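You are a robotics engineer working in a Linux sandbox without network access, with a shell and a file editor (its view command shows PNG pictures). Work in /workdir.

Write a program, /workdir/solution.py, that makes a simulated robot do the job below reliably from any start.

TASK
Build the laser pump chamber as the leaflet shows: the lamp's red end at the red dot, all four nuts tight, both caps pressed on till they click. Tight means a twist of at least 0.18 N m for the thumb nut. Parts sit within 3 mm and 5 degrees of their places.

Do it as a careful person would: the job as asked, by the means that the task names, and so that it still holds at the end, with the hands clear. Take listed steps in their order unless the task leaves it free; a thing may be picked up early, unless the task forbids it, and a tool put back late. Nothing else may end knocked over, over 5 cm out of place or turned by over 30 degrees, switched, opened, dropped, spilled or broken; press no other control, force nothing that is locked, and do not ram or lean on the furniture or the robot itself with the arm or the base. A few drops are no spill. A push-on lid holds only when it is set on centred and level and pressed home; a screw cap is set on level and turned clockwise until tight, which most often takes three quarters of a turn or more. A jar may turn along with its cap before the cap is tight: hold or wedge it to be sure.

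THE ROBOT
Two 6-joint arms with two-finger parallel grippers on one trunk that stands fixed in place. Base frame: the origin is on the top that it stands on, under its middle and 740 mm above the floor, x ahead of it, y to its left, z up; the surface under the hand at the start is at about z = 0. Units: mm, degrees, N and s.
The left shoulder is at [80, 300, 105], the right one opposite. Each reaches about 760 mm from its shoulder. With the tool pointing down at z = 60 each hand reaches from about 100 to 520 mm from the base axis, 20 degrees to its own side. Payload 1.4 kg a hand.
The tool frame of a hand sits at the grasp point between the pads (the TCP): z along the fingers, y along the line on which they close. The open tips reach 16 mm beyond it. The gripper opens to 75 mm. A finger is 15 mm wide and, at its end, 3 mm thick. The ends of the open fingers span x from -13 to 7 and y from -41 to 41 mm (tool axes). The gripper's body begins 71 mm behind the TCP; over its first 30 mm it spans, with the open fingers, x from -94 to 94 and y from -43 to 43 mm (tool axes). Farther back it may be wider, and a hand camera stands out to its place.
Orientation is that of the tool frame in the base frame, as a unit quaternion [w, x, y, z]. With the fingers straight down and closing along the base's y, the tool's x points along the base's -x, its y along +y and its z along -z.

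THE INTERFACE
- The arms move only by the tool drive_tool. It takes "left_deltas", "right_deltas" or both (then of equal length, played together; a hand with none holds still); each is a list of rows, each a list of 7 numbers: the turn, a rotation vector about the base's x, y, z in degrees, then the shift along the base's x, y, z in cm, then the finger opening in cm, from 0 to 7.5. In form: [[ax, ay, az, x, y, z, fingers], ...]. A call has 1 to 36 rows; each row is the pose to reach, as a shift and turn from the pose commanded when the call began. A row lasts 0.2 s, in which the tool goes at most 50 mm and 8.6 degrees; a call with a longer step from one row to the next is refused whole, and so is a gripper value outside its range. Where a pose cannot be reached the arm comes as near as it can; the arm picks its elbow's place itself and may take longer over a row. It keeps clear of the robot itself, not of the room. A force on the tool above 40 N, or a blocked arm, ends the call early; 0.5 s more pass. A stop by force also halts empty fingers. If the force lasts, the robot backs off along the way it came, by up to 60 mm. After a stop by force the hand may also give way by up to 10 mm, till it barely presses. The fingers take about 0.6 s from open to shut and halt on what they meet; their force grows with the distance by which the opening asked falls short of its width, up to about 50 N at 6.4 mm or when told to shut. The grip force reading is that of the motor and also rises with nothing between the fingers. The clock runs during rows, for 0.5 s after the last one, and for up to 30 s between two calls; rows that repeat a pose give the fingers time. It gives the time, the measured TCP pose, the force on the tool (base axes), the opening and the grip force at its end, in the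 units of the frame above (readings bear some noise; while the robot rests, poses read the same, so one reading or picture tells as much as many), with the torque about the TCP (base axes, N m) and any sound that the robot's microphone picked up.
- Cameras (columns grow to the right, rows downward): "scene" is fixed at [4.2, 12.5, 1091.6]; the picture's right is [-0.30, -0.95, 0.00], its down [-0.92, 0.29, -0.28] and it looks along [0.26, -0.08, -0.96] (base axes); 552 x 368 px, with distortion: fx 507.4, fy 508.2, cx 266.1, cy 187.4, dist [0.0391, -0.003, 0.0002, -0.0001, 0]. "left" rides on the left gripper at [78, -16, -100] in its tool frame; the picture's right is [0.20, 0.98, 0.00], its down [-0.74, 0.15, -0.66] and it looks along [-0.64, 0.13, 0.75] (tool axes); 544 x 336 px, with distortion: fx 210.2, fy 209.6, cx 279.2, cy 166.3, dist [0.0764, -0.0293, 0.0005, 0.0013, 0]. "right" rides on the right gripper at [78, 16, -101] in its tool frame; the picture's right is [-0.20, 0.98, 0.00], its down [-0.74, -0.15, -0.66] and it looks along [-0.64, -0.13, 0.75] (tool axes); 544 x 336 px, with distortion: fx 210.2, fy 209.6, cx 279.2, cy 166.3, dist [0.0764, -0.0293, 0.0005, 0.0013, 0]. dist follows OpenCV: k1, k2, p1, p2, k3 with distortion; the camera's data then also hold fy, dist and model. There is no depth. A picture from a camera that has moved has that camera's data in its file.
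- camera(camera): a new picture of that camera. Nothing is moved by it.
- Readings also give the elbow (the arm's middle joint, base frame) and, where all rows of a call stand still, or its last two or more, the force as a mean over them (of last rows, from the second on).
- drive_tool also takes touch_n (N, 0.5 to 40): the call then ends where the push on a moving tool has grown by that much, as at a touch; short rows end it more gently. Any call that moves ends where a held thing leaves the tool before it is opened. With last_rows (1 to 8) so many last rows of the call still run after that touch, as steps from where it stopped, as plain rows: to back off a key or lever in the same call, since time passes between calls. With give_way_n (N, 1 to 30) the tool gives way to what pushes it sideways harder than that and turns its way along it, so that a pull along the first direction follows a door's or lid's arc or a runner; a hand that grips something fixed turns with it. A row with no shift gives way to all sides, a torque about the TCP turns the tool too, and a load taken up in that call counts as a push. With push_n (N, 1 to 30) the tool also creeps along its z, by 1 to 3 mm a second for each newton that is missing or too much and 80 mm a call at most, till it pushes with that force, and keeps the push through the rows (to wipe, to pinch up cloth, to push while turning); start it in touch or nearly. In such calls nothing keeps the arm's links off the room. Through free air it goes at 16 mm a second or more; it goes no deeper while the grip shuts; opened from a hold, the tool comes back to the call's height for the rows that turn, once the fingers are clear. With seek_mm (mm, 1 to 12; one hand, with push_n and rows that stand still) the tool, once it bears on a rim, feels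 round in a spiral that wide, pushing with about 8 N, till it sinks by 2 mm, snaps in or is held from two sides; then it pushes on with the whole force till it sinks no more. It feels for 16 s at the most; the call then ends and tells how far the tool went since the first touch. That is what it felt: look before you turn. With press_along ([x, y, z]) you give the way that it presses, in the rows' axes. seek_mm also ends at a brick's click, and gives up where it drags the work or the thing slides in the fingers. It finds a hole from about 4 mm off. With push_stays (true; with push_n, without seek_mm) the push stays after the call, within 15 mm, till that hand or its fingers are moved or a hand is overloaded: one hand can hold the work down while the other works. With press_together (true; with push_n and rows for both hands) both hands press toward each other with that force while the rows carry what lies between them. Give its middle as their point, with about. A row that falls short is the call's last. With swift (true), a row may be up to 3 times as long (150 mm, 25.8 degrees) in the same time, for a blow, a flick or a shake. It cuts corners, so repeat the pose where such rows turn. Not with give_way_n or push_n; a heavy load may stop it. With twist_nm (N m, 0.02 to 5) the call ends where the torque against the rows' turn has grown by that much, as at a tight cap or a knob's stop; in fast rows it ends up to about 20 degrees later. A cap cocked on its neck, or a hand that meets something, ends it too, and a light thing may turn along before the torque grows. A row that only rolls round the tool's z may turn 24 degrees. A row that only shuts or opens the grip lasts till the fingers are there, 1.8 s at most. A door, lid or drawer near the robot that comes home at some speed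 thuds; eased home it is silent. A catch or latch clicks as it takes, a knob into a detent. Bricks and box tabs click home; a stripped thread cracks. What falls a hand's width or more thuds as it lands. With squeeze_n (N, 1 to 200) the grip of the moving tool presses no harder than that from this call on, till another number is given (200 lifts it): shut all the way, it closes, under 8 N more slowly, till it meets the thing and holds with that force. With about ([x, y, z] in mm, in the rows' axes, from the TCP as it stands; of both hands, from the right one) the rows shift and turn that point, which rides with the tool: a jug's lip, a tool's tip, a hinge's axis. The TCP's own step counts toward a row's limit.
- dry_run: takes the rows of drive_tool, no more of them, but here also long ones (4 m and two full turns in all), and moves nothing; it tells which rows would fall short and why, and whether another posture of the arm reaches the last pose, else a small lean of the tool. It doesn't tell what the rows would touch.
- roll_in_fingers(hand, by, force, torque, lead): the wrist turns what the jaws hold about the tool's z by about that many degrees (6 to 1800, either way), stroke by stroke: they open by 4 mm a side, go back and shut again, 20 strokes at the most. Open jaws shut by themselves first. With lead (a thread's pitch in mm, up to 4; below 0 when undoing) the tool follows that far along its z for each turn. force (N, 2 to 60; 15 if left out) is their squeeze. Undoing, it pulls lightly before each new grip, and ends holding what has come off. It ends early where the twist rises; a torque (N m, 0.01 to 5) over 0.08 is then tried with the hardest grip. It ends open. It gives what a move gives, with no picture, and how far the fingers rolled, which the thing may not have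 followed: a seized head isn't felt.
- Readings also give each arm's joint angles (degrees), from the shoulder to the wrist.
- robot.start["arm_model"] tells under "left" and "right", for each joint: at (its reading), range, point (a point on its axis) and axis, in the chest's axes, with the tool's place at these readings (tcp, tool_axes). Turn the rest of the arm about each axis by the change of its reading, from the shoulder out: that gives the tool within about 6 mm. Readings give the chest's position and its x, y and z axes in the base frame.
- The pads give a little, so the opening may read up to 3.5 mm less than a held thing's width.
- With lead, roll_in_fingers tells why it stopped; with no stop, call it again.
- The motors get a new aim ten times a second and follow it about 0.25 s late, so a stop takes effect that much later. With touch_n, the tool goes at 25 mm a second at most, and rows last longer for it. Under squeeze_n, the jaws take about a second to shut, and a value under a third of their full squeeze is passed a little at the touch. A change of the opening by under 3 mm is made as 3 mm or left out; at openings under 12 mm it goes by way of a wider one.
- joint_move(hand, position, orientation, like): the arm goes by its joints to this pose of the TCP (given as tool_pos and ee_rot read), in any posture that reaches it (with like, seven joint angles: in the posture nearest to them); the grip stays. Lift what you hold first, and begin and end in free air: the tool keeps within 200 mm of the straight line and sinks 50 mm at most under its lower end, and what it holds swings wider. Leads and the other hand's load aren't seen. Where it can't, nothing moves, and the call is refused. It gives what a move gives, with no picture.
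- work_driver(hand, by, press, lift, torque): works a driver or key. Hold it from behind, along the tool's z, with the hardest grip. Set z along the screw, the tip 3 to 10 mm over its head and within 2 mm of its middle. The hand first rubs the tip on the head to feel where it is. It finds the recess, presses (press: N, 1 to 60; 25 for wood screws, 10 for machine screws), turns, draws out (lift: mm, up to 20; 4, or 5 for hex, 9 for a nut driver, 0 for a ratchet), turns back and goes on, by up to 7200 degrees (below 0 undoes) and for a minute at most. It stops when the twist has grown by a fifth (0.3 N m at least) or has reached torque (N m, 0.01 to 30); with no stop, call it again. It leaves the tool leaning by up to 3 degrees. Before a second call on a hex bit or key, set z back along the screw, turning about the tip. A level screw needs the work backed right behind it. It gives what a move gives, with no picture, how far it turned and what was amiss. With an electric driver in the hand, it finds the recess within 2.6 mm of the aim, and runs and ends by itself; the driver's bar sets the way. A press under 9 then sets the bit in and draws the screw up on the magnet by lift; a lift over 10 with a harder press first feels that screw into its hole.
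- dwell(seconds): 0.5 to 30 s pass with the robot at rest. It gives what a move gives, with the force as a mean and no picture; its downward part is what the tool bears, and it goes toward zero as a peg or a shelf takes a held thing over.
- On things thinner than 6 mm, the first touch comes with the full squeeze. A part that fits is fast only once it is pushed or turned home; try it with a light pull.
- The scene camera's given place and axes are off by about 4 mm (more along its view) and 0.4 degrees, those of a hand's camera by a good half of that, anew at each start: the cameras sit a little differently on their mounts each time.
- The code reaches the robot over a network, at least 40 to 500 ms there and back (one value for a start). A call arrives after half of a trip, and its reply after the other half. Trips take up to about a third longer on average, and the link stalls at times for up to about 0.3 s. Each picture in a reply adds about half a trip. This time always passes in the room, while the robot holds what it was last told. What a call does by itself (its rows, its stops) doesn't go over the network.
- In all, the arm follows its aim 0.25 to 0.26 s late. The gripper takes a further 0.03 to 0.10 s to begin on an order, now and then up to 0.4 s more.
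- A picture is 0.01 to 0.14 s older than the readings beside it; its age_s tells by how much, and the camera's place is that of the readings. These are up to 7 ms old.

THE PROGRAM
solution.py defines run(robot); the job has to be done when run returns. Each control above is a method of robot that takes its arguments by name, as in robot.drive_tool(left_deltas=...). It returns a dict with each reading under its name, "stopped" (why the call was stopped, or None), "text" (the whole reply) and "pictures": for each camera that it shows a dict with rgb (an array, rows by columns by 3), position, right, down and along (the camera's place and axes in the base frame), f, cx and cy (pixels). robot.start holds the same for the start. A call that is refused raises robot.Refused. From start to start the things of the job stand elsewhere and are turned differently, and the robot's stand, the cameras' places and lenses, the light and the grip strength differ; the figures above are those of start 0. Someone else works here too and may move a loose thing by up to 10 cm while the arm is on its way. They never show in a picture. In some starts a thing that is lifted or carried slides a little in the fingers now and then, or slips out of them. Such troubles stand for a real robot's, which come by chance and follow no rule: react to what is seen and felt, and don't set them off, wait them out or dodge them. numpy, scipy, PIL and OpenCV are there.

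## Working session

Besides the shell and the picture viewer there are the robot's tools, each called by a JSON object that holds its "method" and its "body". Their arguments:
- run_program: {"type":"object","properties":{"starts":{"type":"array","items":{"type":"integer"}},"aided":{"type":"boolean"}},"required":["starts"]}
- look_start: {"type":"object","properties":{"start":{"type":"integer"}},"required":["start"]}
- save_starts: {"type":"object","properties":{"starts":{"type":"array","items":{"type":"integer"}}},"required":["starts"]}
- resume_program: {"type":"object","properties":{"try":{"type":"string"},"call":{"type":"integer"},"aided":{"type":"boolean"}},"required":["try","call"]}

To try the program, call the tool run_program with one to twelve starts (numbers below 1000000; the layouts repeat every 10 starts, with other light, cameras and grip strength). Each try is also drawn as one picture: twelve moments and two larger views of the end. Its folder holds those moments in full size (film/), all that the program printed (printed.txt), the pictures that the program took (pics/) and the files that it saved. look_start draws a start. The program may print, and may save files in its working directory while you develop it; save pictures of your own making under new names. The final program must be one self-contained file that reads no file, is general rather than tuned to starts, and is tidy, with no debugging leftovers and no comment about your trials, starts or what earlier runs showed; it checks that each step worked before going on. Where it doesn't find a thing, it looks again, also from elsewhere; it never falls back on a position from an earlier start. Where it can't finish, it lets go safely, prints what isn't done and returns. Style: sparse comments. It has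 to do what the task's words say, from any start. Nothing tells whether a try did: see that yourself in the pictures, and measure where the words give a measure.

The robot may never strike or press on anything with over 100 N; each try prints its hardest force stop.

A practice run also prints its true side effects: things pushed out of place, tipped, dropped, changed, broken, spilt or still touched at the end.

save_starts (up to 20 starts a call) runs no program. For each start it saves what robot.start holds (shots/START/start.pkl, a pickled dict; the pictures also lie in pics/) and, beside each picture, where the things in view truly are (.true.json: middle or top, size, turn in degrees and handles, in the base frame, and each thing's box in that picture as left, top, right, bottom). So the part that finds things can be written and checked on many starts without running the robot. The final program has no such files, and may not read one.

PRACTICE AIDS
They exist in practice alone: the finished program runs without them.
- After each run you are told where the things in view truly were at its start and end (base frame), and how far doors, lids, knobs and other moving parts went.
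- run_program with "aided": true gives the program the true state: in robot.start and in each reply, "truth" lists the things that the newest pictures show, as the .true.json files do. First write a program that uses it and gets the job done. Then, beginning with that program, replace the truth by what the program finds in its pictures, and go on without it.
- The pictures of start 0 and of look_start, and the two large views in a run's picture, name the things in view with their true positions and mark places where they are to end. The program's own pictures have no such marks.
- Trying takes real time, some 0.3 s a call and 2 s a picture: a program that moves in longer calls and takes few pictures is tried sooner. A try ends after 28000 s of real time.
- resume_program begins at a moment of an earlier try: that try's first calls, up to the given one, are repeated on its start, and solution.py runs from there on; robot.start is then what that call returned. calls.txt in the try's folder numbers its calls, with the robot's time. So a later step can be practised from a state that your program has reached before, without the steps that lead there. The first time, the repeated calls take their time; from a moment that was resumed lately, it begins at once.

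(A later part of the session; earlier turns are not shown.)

View /workdir/v/a.png

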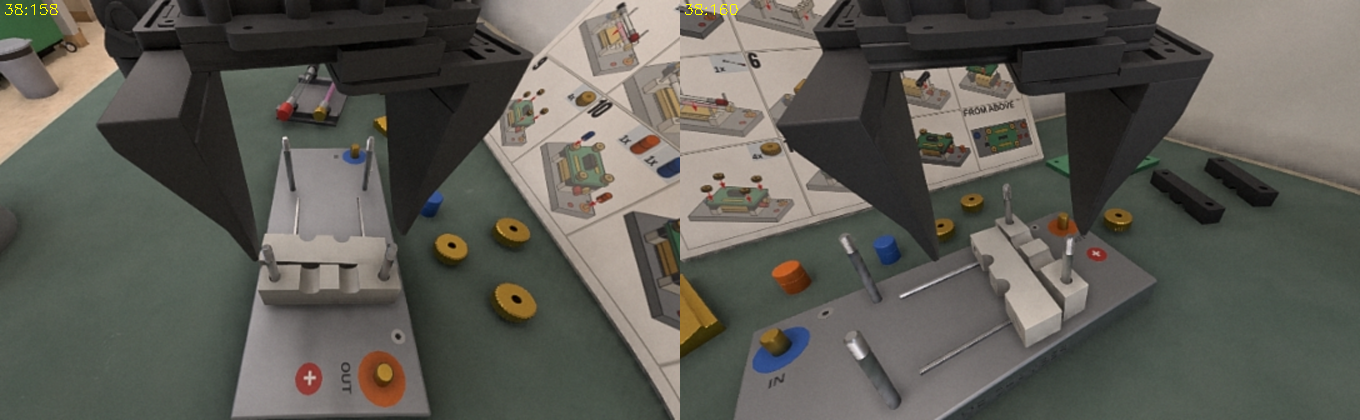

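```bash
cd /workdir && grep -E "DROP|PRINT|lies|search|fallen|plan|refit" runs/042_start143/notes.txt | awk '/orange cap is not/{f=1} f' | head -48 | cut -c1-190
```

```text
#817 PRINT Trouble with the orange cap: the orange cap is not where it was.
#823 search orange cap left [430.0 220.0 130.0] 0
#825 search orange cap left [385.0 280.0 118.0] 0
#828 search orange cap left [420.0 60.0 125.0] 1
#829 plan orange cap 7.49 left 16 25.02 [-6.5 1.8 22.8] -15.00 0.18 [356.2 -108.2 43.0] 25.00
#831 refit orange cap 0.24 1.00 0.63 [0.9 -3.1 0.5 0.0 0.0 0.0] Terr[-2.7 -4.2 1.6]y-53t90
#832 refit orange cap 0.28 1.00 0.46 [13.0 5.6 0.5 -0.0 0.0 -0.0] Terr[9.3 4.5 1.6]y-53t90
#832 PRINT Trouble with the orange cap: the orange cap is not where it was.
#841 fallen 39 [np.float32(1.0), np.float32(3.0)] ['(2.94 0.53 [524.8 199.5 5.2] 90.18)', '(2.94 0.53 [524.8 199.5 5.1] 90.15)', '(2.42 0.46 [507.8 186.5 5.2] 90.09)']
#841   lies [524.8 199.5 5.2] 90.18 Terr[-0.9 0.1 -3.9]y-53t90
#843 plan orange cap 3.18 left 16 38.18 [0.0 13.0 20.6] 36.50 90.00 [410.0 300.0 26.2] 34.00
#845 refit orange cap 0.65 1.00 0.73 [-1.3 -0.9 2.7 -1.1 1.5 1.7] Terr[-2.0 -1.0 -0.8]y-53t90
#848 refit orange cap 0.50 1.00 0.54 [0.4 -0.6 -0.8 0.0 -0.0 0.1] Terr[-1.6 -1.6 -1.7]y-53t90
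#867 fallen 15 [] ['(4.16 0.59 [411.9 302.6 -2.3] 0.51)', '(4.16 0.59 [411.9 302.6 -2.3] 0.51)', '(4.13 0.59 [411.9 302.6 -2.3] 0.52)']
#867   lies [411.9 302.6 -2.3] 0.51 Terr[-2.2 0.6 -2.5]y-17t0
#868 plan orange cap 6.14 left 16 20.50 [-5.5 0.0 22.9] 0.00 0.18 [357.4 -108.2 43.1] 20.00
#870 refit orange cap 0.75 1.00 0.91 [-0.1 -0.3 1.0 0.6 -1.3 0.0] Terr[-2.6 0.1 -1.6]y-17t0
#873 refit orange cap 0.60 1.00 0.88 [0.2 -0.6 -0.8 0.0 -0.0 0.0] Terr[-2.4 -0.4 -2.4]y-17t0
#879 DROP orange cap 0.61 [445.9 41.9 57.8]
#880 PRINT Trouble with the orange cap: test drop.
#889 fallen 24 [np.float32(15.0), np.float32(16.0)] ['(2.22 0.46 [400.7 22.5 21.4] 179.77)', '(2.22 0.46 [400.7 22.5 21.4] 179.78)', '(1.53 0.41 [400.5 22.5 -0.1] 0.19)']
#895 fallen 11 [np.float32(70.0), np.float32(19.0)] ['(2.50 0.43 [400.7 22.5 21.4] 179.53)', '(1.91 0.40 [400.5 22.4 -0.1] 0.44)', '(0.58 0.20 [400.8 30.4 32.7] 179.92)']
#895   lies [400.7 22.5 21.4] 179.53 Terr[-0.4 -0.5 -0.4]y-128t180
#897 plan orange cap 3.14 left 16 0.47 [0.0 0.0 -2.2] 0.00 30.00 [470.0 300.0 21.0] 64.00
#899 refit orange cap 0.00 1.00 0.00 [0.0 0.0 0.0 0.0 0.0 0.0] Terr[-0.4 -0.5 -0.4]y-128t180
#900 refit orange cap 0.00 1.00 0.00 [0.0 0.0 0.0 0.0 0.0 0.0] Terr[-0.4 -0.5 -0.4]y-128t180
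#900 PRINT Trouble with the orange cap: the orange cap is not where it was.
#910 fallen 11 [np.float32(70.0), np.float32(19.0)] ['(1.68 0.41 [401.3 22.3 21.2] 179.95)', '(1.35 0.40 [401.3 22.4 -0.2] 0.22)', '(0.44 0.20 [400.9 31.8 35.9] 179.75)']
#910   lies [401.3 22.5 22.2] 179.99 Terr[0.3 -0.5 0.4]y-128t180
#912 plan orange cap 3.69 left 16 0.01 [0.0 0.0 -2.2] 0.00 30.00 [470.0 270.0 21.0] 64.00
#915 refit orange cap 0.00 1.00 0.00 [0.0 0.0 0.0 0.0 0.0 0.0] Terr[0.3 -0.5 0.4]y-128t180
#916 refit orange cap 0.02 1.00 0.00 [6.9 3.4 0.7 0.0 -0.0 0.0] Terr[7.2 2.9 1.2]y-128t180
#916 PRINT Trouble with the orange cap: the orange cap is not where it was.
#925 fallen 12 [np.float32(70.0), np.float32(19.0)] ['(1.27 0.37 [400.4 22.5 21.6] 179.87)', '(1.08 0.37 [400.4 22.6 0.2] 0.21)', '(0.25 0.18 [402.6 10.7 8.4] 89.99)']
#925   lies [400.5 22.3 21.2] 179.98 Terr[-0.5 -0.7 -0.5]y-128t180
#927 plan orange cap 4.22 left 16 0.02 [0.0 0.0 -2.2] 0.00 30.00 [470.0 240.0 21.0] 64.00
#929 refit orange cap 0.00 1.00 0.00 [0.0 0.0 0.0 0.0 0.0 0.0] Terr[-0.5 -0.7 -0.5]y-128t180
#930 refit orange cap 0.00 1.00 0.00 [0.0 0.0 0.0 0.0 0.0 0.0] Terr[-0.5 -0.7 -0.5]y-128t180
#930 PRINT Trouble with the orange cap: the orange cap is not where it was.
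#940 fallen 12 [np.float32(70.0), np.float32(19.0)] ['(1.44 0.41 [400.5 22.7 21.8] 179.77)', '(1.18 0.40 [400.4 22.8 0.6] 0.26)', '(0.43 0.24 [399.8 10.6 8.8] 89.99)']
#940   lies [400.5 22.7 21.8] 179.96 Terr[-0.5 -0.4 0.0]y-128t180
#942 plan orange cap 6.31 left 16 0.04 [-0.0 0.0 -2.2] 0.00 -90.00 [290.0 180.0 21.0] 64.00
#944 refit orange cap 0.00 1.00 0.00 [0.0 0.0 0.0 0.0 0.0 0.0] Terr[-0.5 -0.4 0.0]y-128t180
#945 refit orange cap 0.00 1.00 0.00 [0.0 0.0 0.0 0.0 0.0 0.0] Terr[-0.5 -0.4 0.0]y-128t180
#945 PRINT Trouble with the orange cap: the orange cap is not where it was.
#955 fallen 11 [np.float32(70.0), np.float32(19.0)] ['(1.70 0.42 [400.4 22.1 21.7] 179.86)', '(1.45 0.42 [400.4 22.2 0.4] 0.21)', '(0.61 0.24 [401.1 29.8 33.5] 179.75)']
#955   lies [400.4 22.1 21.7] 179.86 Terr[-0.6 -0.9 -0.0]y-128t180
#957 plan orange cap 3.66 left 16 0.14 [0.0 0.0 -2.2] 0.00 30.00 [470.0 270.0 21.0] 64.00
```

```bash
cd /workdir && grep -E "DROP|PRINT|lies|plan|hold|AGAIN|PLACED|seated|along|home|EVENT|set down" runs/042_start145/notes.txt | head -90 | cut -c1-150
```

```text
#41 plan saddle 1.84 right 16 0.05 [0.0 0.0 23.0] 24.82 0.04 [332.8 -103.5 43.2] 0.00
#51 hold saddle 0.86 [-0.0 0.2 -0.9 -0.5 -0.0 -0.3] 17.70 Terr[0.4 0.2 0.7]y-65t1
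#52 DROP saddle 0.20 [322.1 -218.5 45.1]
#53 PRINT Trouble with the right saddle: test drop.
#62   lies [323.9 -217.6 8.9] 89.80 Terr[-0.8 -0.1 -0.0]y-72t90
#62   lies [187.1 -206.4 0.8] 0.16 Terr[0.1 -0.3 0.8]y-98t0
#63 plan saddle 2.56 right 16 0.16 [-20.0 0.0 23.0] -7.93 0.04 [352.8 -103.5 43.2] 0.00
#66 PRINT Trouble with the right saddle: the saddle is not where it was.
#72 EVENT None None True
#83   lies [323.9 -217.6 8.9] 89.80 Terr[-0.8 -0.1 -0.0]y-72t90
#83   lies [1.5 -260.2 27.5] 89.95 Terr[-164.2 17.3 15.5]y-109t0
#88 plan saddle 16.54 right 16 0.29 [12.7 17.0 12.0] 17.95 -30.00 [200.0 120.0 22.2] 64.00
#98 hold saddle 0.92 [0.2 0.0 0.4 0.0 0.0 -0.1] 23.40 Terr[-0.6 1.7 0.6]y-41t90
#101   set down [-1.4 -3.8 1.2 -2.0 0.6 0.1] [0.7 -1.4 1.7]
#111   lies [220.0 127.1 7.7] 90.02 Terr[1.0 0.5 -1.3]y-120t90
#111   lies [1.5 -260.2 27.5] 89.95 Terr[-164.2 17.3 15.5]y-109t0
#117 plan saddle 17.28 right 16 0.23 [-38.0 17.0 12.0] 150.00 90.00 [230.0 30.0 22.2] 64.00
#127 hold saddle 0.78 [0.5 0.0 0.2 -0.1 0.6 -0.1] 23.80 Terr[0.9 0.8 3.6]y61t91
#130   set down [-2.2 -1.2 -1.6 -1.0 2.6 0.0] [-0.3 0.8 3.9]
#140   lies [236.2 64.5 0.4] 0.25 Terr[0.3 -0.5 0.4]y173t0
#140   lies [1.5 -260.2 27.5] 89.95 Terr[-164.2 17.3 15.5]y-109t0
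#142 plan saddle 4.09 right 16 0.25 [-20.0 0.0 23.0] 83.25 0.04 [312.8 -103.5 43.2] 0.00
#151 hold saddle 0.83 [1.2 0.2 -0.2 -0.4 0.3 -0.5] 17.70 Terr[0.6 0.3 2.8]y174t2
#155 hold saddle 0.81 [-0.1 0.1 0.1 0.0 -0.1 -0.1] 17.70 Terr[0.0 0.4 -0.1]y90t0
#162   home [-0.5 -0.6 2.0 -0.1 0.3 -0.1]
#163 hold saddle 0.69 [-0.2 -0.2 0.2 -0.0 -0.0 0.3] 17.70 Terr[-0.1 0.7 -0.9]y90t0
#163   seated [-0.6 -0.1 1.3 0.0 0.5 0.1]
#167 PLACED right saddle 0.86 [0.4 -0.6 -1.3 -0.6 -0.7 -0.1] T[333.0 -104.0 32.0]y90t0
#168 PRINT Trouble with the left saddle: the saddle cannot be gripped where it seems to lie.
#169 EVENT None None True
#171 EVENT None None True
#173 EVENT None None True
#206 plan saddle 1.40 right 16 11.96 [-28.7 0.0 23.8] -18.77 -0.00 [260.0 -270.0 23.8] 12.00
#216 hold saddle 0.90 [0.4 -0.2 -0.4 0.2 0.0 -0.0] 17.70 Terr[0.0 0.6 0.9]y-109t2
#219 EVENT None stopped in row 8 (right hand): the force on the tool changed by as much as was asked; the  False
#219   set down [-0.7 0.2 1.2 -0.1 0.2 -0.3] [1.0 -1.0 0.6]
#225 EVENT None None True
#229 EVENT None None True
#230   lies [232.6 -270.8 0.5] 0.94 Terr[0.6 0.4 0.5]y-90t0
#231 plan saddle 4.15 right 16 9.81 [17.2 -0.0 23.7] 0.19 0.04 [349.9 4.5 43.9] 10.00
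#241 hold saddle 0.87 [-0.7 -0.1 -0.7 -0.4 0.2 -0.2] 17.70 Terr[0.8 0.8 0.1]y-89t1
#242 DROP saddle 0.66 [335.9 -95.8 93.8]
#243 PRINT Trouble with the left saddle: test drop.
#256   lies [426.4 -6.7 -0.2] 0.91 Terr[0.3 0.1 -0.2]y-145t0
#257 plan saddle 5.52 right 16 4.89 [1.4 0.0 23.4] -54.94 0.04 [331.3 4.5 43.6] 5.00
#268 hold saddle 0.86 [1.5 0.1 -0.4 -0.3 0.2 -0.3] 17.70 Terr[-0.2 0.6 -0.3]y-145t1
#271 hold saddle 0.86 [-0.2 -0.1 0.2 0.3 -0.2 0.0] 17.70 Terr[0.6 -0.4 0.4]y-90t1
#278   home [-0.1 -0.9 0.6 -0.4 0.1 -0.0]
#279 hold saddle 0.67 [-0.2 -0.2 0.1 -0.2 -0.3 0.2] 17.70 Terr[0.5 0.6 -0.5]y-90t0
#279   seated [-0.6 -0.4 0.6 -0.6 0.4 0.3]
#283 PLACED left saddle 0.85 [0.9 0.1 -0.4 -0.5 -0.1 -0.2] T[334.0 4.0 32.0]y-90t0
#285 plan flat reflector 4.78 left 16 10.08 [-0.0 2.8 20.2] -0.34 -89.96 [332.7 -46.7 40.4] 10.00
#294 hold flat reflector 0.62 [-0.9 0.2 -0.6 0.0 -0.3 0.2] 53.80 Terr[0.2 -1.2 -1.9]y0t1
#295 DROP flat reflector 0.13 [432.8 136.3 44.7]
#296 PRINT Trouble with the flat reflector: test drop.
#306   lies [428.2 140.1 0.7] 0.39 Terr[-1.7 1.1 0.2]y-7t0
#307 plan flat reflector 5.20 left 16 4.63 [0.0 17.4 19.9] -6.80 -89.96 [332.7 -32.1 40.1] 5.00
#317 hold flat reflector 0.68 [-0.5 0.6 -0.5 0.1 -0.2 0.5] 53.80 Terr[1.5 -0.4 -1.7]y-7t1
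#320 hold flat reflector 0.56 [0.2 -0.1 0.1 0.3 0.2 0.3] 53.80 Terr[0.3 -0.6 -1.6]y-90t2
#324   home [0.3 1.8 -11.8 1.2 1.2 0.0]
#325   along [-2.1 3.6 -8.5 1.7 1.3 0.3]
#326   AGAIN Terr[-1.5 -2.5 -0.4]y-89t11
#330 hold flat reflector 0.54 [1.4 0.3 2.3 -0.1 11.4 -0.5] 53.80 Terr[1.2 -1.6 -1.5]y-90t13
#330 PRINT Trouble with the flat reflector: the flat reflector has slid in the fingers.
#336 plan flat reflector 5.80 left 16 16.08 [0.0 -3.9 20.4] -6.99 -89.96 [332.7 -53.3 40.6] 15.00
#347 hold flat reflector 0.53 [0.6 0.8 -0.6 -0.2 0.5 0.1] 53.80 Terr[5.1 0.3 -3.7]y-7t1
#350 hold flat reflector 0.57 [-0.0 -0.6 0.3 0.4 -0.0 0.6] 53.80 Terr[0.2 -4.8 -1.9]y-91t3
#357   home [-2.1 3.8 -9.9 1.7 1.1 -0.0]
#358   along [-3.3 3.4 -7.5 1.7 1.1 0.1]
#359   AGAIN Terr[-0.3 -6.2 -7.5]y-89t12
#363 hold flat reflector 0.56 [4.7 0.4 -8.7 -0.3 13.6 -1.0] 53.80 Terr[0.3 0.5 0.5]y-91t14
#363 PRINT Trouble with the flat reflector: the flat reflector has slid in the fingers.
#369 plan flat reflector 5.73 left 16 2.62 [0.0 16.0 19.5] -5.90 -89.96 [332.7 -33.5 39.7] 0.00
#379 hold flat reflector 0.69 [-0.7 0.5 -0.7 0.1 -0.2 0.5] 53.80 Terr[0.4 0.3 -2.7]y-7t1
#383 hold flat reflector 0.56 [-0.5 -0.2 0.3 0.2 0.9 0.6] 53.80 Terr[0.2 -1.2 -0.9]y-90t2
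#387   home [0.2 1.1 -12.5 1.2 0.7 -0.1]
#388   along [-2.4 2.2 -11.8 1.5 1.2 -0.1]
#389   AGAIN Terr[-0.1 -3.7 -1.0]y-89t14
#393 hold flat reflector 0.55 [2.9 0.3 2.1 0.1 14.0 -0.6] 53.80 Terr[0.5 -1.2 -0.9]y-90t17
#393 PRINT Trouble with the flat reflector: the flat reflector has slid in the fingers.
#399 plan flat reflector 5.69 left 16 11.17 [-0.0 10.8 20.2] -6.13 -89.96 [332.7 -38.7 40.4] 10.00
#410 hold flat reflector 0.67 [0.3 0.7 0.3 -0.0 0.1 0.4] 53.80 Terr[1.1 0.8 -3.9]y-6t1
#413 hold flat reflector 0.55 [0.1 -0.4 -0.7 -0.6 1.3 -0.2] 53.80 Terr[0.7 -0.4 -0.1]y-90t1
#418   home [-1.2 1.0 -0.4 0.4 0.4 -0.0]
#419   along [-1.3 1.4 -0.6 0.6 0.8 -0.1]
#420 hold flat reflector 0.54 [-0.2 0.1 0.0 -0.2 0.4 -0.2] 53.80 Terr[-1.1 -1.8 -1.2]y-90t0
#420   seated [-4.8 1.0 -1.3 0.1 1.2 -0.3]
#421   AGAIN Terr[-1.1 -1.8 -1.2]y-90t0
#425 hold flat reflector 0.57 [0.5 -0.1 -0.3 0.1 0.3 0.2] 53.80 Terr[0.4 -0.3 -0.7]y-90t2
#430   home [0.2 1.8 -1.6 0.7 0.6 0.0]
```

```bash
cd /workdir && grep -E "DROP|PRINT|lies|plan|hold|AGAIN|PLACED|seated|along|home|EVENT|set down|base " runs/042_start145/notes.txt | awk -F'[# ]' '$2>=418&&$2<=480' | cut -c1-150; echo; grep -E "DROP|PRINT|lies|plan|hold|AGAIN|PLACED|seated|along|home|EVENT|set down|base |gripped|refit" runs/042_start137/notes.txt | awk '/plan flat/{f=1} /plan laser/{f=0} f' | cut -c1-150
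```

```text
#418   home [-1.2 1.0 -0.4 0.4 0.4 -0.0]
#419   along [-1.3 1.4 -0.6 0.6 0.8 -0.1]
#420 base 0.51 [-1.7 -1.2 -0.6 -0.2 0.9 -0.0 0.0 0.0 0.0]
#420 hold flat reflector 0.54 [-0.2 0.1 0.0 -0.2 0.4 -0.2] 53.80 Terr[-1.1 -1.8 -1.2]y-90t0
#420   seated [-4.8 1.0 -1.3 0.1 1.2 -0.3]
#421   AGAIN Terr[-1.1 -1.8 -1.2]y-90t0
#425 base 0.59 [1.2 0.0 1.4 -0.3 0.3 0.0 0.0 0.0 0.0]
#425 hold flat reflector 0.57 [0.5 -0.1 -0.3 0.1 0.3 0.2] 53.80 Terr[0.4 -0.3 -0.7]y-90t2
#430   home [0.2 1.8 -1.6 0.7 0.6 0.0]
#431   along [-1.9 1.7 -0.9 0.8 0.9 -0.0]
#432 base 0.56 [-1.5 -1.4 -0.8 -0.1 0.7 -0.1 0.0 0.0 0.0]
#432 hold flat reflector 0.50 [0.0 0.0 0.1 -0.0 0.6 0.0] 53.80 Terr[-0.1 -1.1 -1.0]y-90t1
#432   seated [-2.9 1.3 -1.6 0.2 1.1 -0.0]
#436 PLACED flat reflector 0.53 [-2.6 -0.1 1.4 -0.4 0.4 -0.1] T[337.0 -50.0 29.0]y-90t3
#436 PRINT Trouble with the flat reflector: the flat reflector is not home yet.
#439 plan flat reflector 4.90 right 16 0.52 [0.0 -16.0 19.5] 89.89 89.89 [330.2 -65.4 41.2] 0.52
#442 PLACED flat reflector 0.66 [-2.8 -0.7 2.7 0.2 0.7 0.1] T[337.0 -50.0 29.0]y-90t3
#443 plan flat reflector 5.24 right 16 10.27 [0.0 -2.8 20.2] 90.11 90.04 [332.7 -52.3 40.4] 10.00
#453 hold flat reflector 0.61 [0.4 -0.1 1.2 0.1 0.8 0.2] 53.60 Terr[0.5 1.3 0.3]y-90t2
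#456 hold flat reflector 0.62 [-0.0 0.0 0.1 0.1 -0.1 -0.0] 53.60 Terr[-0.1 1.2 -0.6]y-90t1
#461   home [1.7 0.1 0.1 -0.2 0.2 0.0]
#462   along [1.8 0.0 0.6 -0.1 0.1 0.0]
#463 hold flat reflector 0.61 [-0.4 -0.0 -0.6 0.1 1.2 0.3] 53.60 Terr[0.2 1.3 0.2]y-90t0
#463   seated [-0.6 -0.5 -0.4 1.1 0.1 0.3]
#467 PLACED flat reflector 0.66 [0.1 0.0 0.6 -0.7 -0.0 -0.1] T[333.0 -50.0 27.0]y-90t0
#469 plan laser rod 4.43 left 16 5.14 [-0.0 1.4 11.4] 63.33 -89.96 [345.7 -48.1 55.1] 5.00
#477 hold laser rod 0.66 [0.2 0.2 -0.3 0.0 -0.1 0.0] 9.30 Terr[-0.8 0.8 -1.8]y-117t6
#478 DROP laser rod 0.09 [316.4 206.7 51.3]
#479 PRINT Trouble with the laser rod: test drop.

#116 plan flat reflector 3.97 left 16 0.16 [-0.0 16.0 19.5] -25.01 -90.63 [334.4 15.4 39.7] 0.00
#118 refit flat reflector 0.66 1.00 1.00 [-0.8 1.0 1.6 -0.1 -0.2 -0.1] Terr[3.3 -0.4 0.3]y-24t0
#121 refit flat reflector 0.64 1.00 1.00 [0.3 -0.2 -1.9 -0.2 -0.2 -0.2] Terr[3.6 -0.6 -1.6]y-24t0
#124 gripped [0.9 0.8 -2.6 0.1 0.2 0.1] [0.9 -0.1 1.6 -0.2 -0.3 0.1] 53.80
#126 hold flat reflector 0.72 [-0.9 0.7 -0.2 0.4 -0.7 0.1] 53.80 Terr[3.2 -1.5 -0.2]y-24t0
#130 hold flat reflector 0.61 [0.3 -0.6 -0.9 -0.4 1.1 -0.3] 53.80 Terr[1.8 -1.8 -0.2]y-89t2
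#135   home [-1.7 0.6 -0.3 0.4 0.5 -0.1]
#136   along [-2.7 0.3 -0.0 0.2 0.9 0.1]
#137 hold flat reflector 0.63 [0.5 -0.1 -0.1 -0.1 -0.5 0.1] 53.80 Terr[1.2 -1.0 -1.2]y-90t1
#137   seated [-5.6 -0.5 -1.0 0.8 1.0 0.2]
#138   AGAIN Terr[1.2 -1.0 -1.2]y-90t1
#142 hold flat reflector 0.64 [0.3 0.1 -0.5 -0.2 0.8 0.1] 53.80 Terr[2.1 -0.2 0.3]y-90t2
#147   home [-0.9 0.4 -1.1 0.4 0.4 -0.2]
#148   along [-1.8 0.1 -0.9 0.2 0.9 -0.0]
#149 hold flat reflector 0.60 [0.4 0.4 0.3 0.4 -1.2 0.7] 53.80 Terr[1.8 -0.9 -1.1]y-90t1
#149   seated [-3.0 -0.5 -1.4 1.5 0.6 0.6]
#153 refit flat reflector 0.64 1.00 0.90 [3.4 1.0 1.2 -0.3 -1.5 0.0] Terr[1.0 -0.9 -0.8]y-90t3
#153 PLACED flat reflector 0.64 [3.4 1.0 1.2 -0.3 -1.5 0.0] T[336.0 1.0 29.0]y-90t3
#153 PRINT Trouble with the flat reflector: the flat reflector is not home yet.
#155 plan flat reflector 5.65 right 16 9.80 [0.0 -2.8 20.2] 89.39 89.39 [337.1 -2.3 41.7] 9.80
#158 refit flat reflector 0.66 1.00 0.92 [-0.0 -0.5 0.8 0.8 -0.5 0.0] Terr[1.6 -1.5 -0.0]y-90t3
#158 PLACED flat reflector 0.66 [3.4 0.5 2.1 0.5 -2.1 0.0] T[336.0 1.0 29.0]y-90t3
#160 plan flat reflector 5.79 left 16 4.93 [-0.0 9.4 19.9] -90.61 -90.63 [334.3 8.8 40.1] 5.00
#162 refit flat reflector 0.63 1.00 0.91 [0.4 0.9 0.4 -0.0 -0.2 0.1] Terr[1.8 -0.3 0.2]y-90t3
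#165 refit flat reflector 0.58 1.00 0.88 [-0.5 -0.6 -0.6 -0.1 -0.1 -0.1] Terr[1.3 -0.8 -0.4]y-90t3
#167 gripped [1.9 0.8 -3.9 0.1 0.1 0.1] [1.9 -0.5 3.1 0.1 -0.5 -0.1] 60.50
#169 PRINT Trouble with the flat reflector: the fingers did not close on the flat reflector.
#178   lies [336.9 1.2 22.4] 3.57 Terr[1.5 0.3 -0.1]y-90t3
#179 plan flat reflector 5.63 left 16 10.79 [0.0 2.8 20.2] -90.33 -90.33 [335.7 4.1 42.6] 10.79
#182 refit flat reflector 0.63 1.00 0.89 [-0.1 -0.2 -0.5 -0.2 0.0 -0.1] Terr[1.6 0.3 -0.5]y-90t3
#182 PLACED flat reflector 0.63 [2.6 1.6 1.7 -0.4 -3.5 0.2] T[335.0 1.0 29.0]y-90t3
#184 plan flat reflector 5.65 right 16 10.26 [-0.0 -2.8 20.2] 89.55 89.37 [334.2 -3.4 40.4] 10.00
#186 refit flat reflector 0.73 1.00 0.92 [-0.2 -0.3 -0.2 0.8 -0.8 0.0] Terr[1.1 -0.4 -0.8]y-90t3
#189 refit flat reflector 0.62 1.00 0.88 [0.0 0.4 0.1 0.1 0.1 -0.2] Terr[1.2 0.0 -0.7]y-90t3
#192 gripped [1.1 -0.6 1.0 -0.2 0.1 -0.3] [2.6 2.6 1.2 0.3 -1.4 0.3] 57.00
#194 PRINT Trouble with the flat reflector: the fingers did not close on the flat reflector.
#204   lies [333.3 0.4 20.2] 0.52 Terr[0.4 -0.5 -0.3]y-90t0
#205 plan flat reflector 5.33 left 16 0.52 [0.0 16.0 19.5] -90.77 -90.77 [333.6 16.6 39.5] 0.52
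#209 refit flat reflector 0.64 1.00 0.90 [0.5 0.5 0.5 0.0 -0.3 0.2] Terr[1.1 0.4 0.3]y-90t0
#209 PLACED flat reflector 0.64 [-0.4 1.5 0.5 -0.4 -0.2 0.1] T[333.0 1.0 27.0]y-90t0
```

```bash
cd /workdir && cat > /tmp/g.py <<'EOF'
import re,glob,numpy as np,collections
for kind in('flat reflector','arched reflector'):
  R=collections.defaultdict(list)
  for f in sorted(glob.glob('runs/03[0129]_*/notes.txt')+glob.glob('runs/042_*/notes.txt')):
    cur=None
    for l in open(f):
        m=re.match(r'#\d+ plan (.*?) [\d.]+ (left|right) \d+ ([\d.]+) \[(.*?)\] \S+ \S+ \[(.*?)\]',l)
        if m:
            cur=None
            if m[1]==kind and abs(float(m[5].split()[0])-333)<4:
                g=np.array(m[4].split(),float);lean=float(m[3]);off=abs(g[1])+16*np.sin(np.radians(lean));cur=(f[5:8]=='042',int(round(off/8))*8)
        elif cur and 'AGAIN' in l:R[cur].append(0);cur=None
        elif cur and 'PLACED' in l:R[cur].append(1);cur=None
  for k in sorted(R):print(kind,k,sum(R[k]),len(R[k]))
EOF
python3 /tmp/g.py; grep -h "PLACED flat" runs/042*/notes.txt | cut -c1-100; grep -hE "along" runs/042*/notes.txt | wc -l
```

```text
flat reflector (False, 8) 14 18
flat reflector (False, 16) 16 17
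flat reflector (False, 24) 2 2
flat reflector (True, 0) 1 1
flat reflector (True, 8) 3 5
flat reflector (True, 16) 7 11
arched reflector (False, 0) 36 39
arched reflector (False, 8) 25 29
arched reflector (True, 0) 15 15
arched reflector (True, 8) 7 7
#123 PLACED flat reflector 0.52 [0.2 0.6 0.4 0.0 -0.1 0.2] T[333.0 -50.0 27.0]y-90t0
#117 PLACED flat reflector 0.55 [0.3 0.8 -0.0 -0.1 -0.3 0.1] T[333.0 1.0 27.0]y-90t0
#153 PLACED flat reflector 0.64 [3.4 1.0 1.2 -0.3 -1.5 0.0] T[336.0 1.0 29.0]y-90t3
#158 PLACED flat reflector 0.66 [3.4 0.5 2.1 0.5 -2.1 0.0] T[336.0 1.0 29.0]y-90t3
#182 PLACED flat reflector 0.63 [2.6 1.6 1.7 -0.4 -3.5 0.2] T[335.0 1.0 29.0]y-90t3
#209 PLACED flat reflector 0.64 [-0.4 1.5 0.5 -0.4 -0.2 0.1] T[333.0 1.0 27.0]y-90t0
#138 PLACED flat reflector 0.60 [0.5 -0.1 -0.2 0.7 -0.5 0.6] T[333.0 1.0 27.0]y-90t0
#131 PLACED flat reflector 0.68 [-0.6 0.3 1.4 -0.3 0.1 -0.4] T[333.0 -1.0 27.0]y-90t0
#143 PLACED flat reflector 0.61 [-0.2 -0.1 0.4 0.5 -0.5 0.1] T[333.0 -50.0 27.0]y-90t0
#613 PLACED flat reflector 0.60 [0.3 0.1 0.2 1.5 -0.6 0.1] T[333.0 -49.0 27.0]y-90t0
#159 PLACED flat reflector 0.44 [0.5 -0.4 0.5 -0.2 0.2 -0.0] T[333.0 -1.0 27.0]y-90t0
#137 PLACED flat reflector 0.67 [0.3 1.2 0.4 0.1 -0.4 0.2] T[333.0 -49.0 27.0]y-90t0
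#436 PLACED flat reflector 0.53 [-2.6 -0.1 1.4 -0.4 0.4 -0.1] T[337.0 -50.0 29.0]y-90t3
#442 PLACED flat reflector 0.66 [-2.8 -0.7 2.7 0.2 0.7 0.1] T[337.0 -50.0 29.0]y-90t3
#467 PLACED flat reflector 0.66 [0.1 0.0 0.6 -0.7 -0.0 -0.1] T[333.0 -50.0 27.0]y-90t0
#220 PLACED flat reflector 0.56 [-0.1 0.1 -0.3 1.3 -0.4 0.6] T[333.0 1.0 27.0]y-90t0
57
```

```bash
cd /workdir && wc -l dev/p*.py
```

```text
  433 dev/p1_geom.py
  222 dev/p2_vis.py
   96 dev/p3_kin.py
  169 dev/p4_arm.py
  279 dev/p5_world.py
  676 dev/p6_job.py
 1875 total
```

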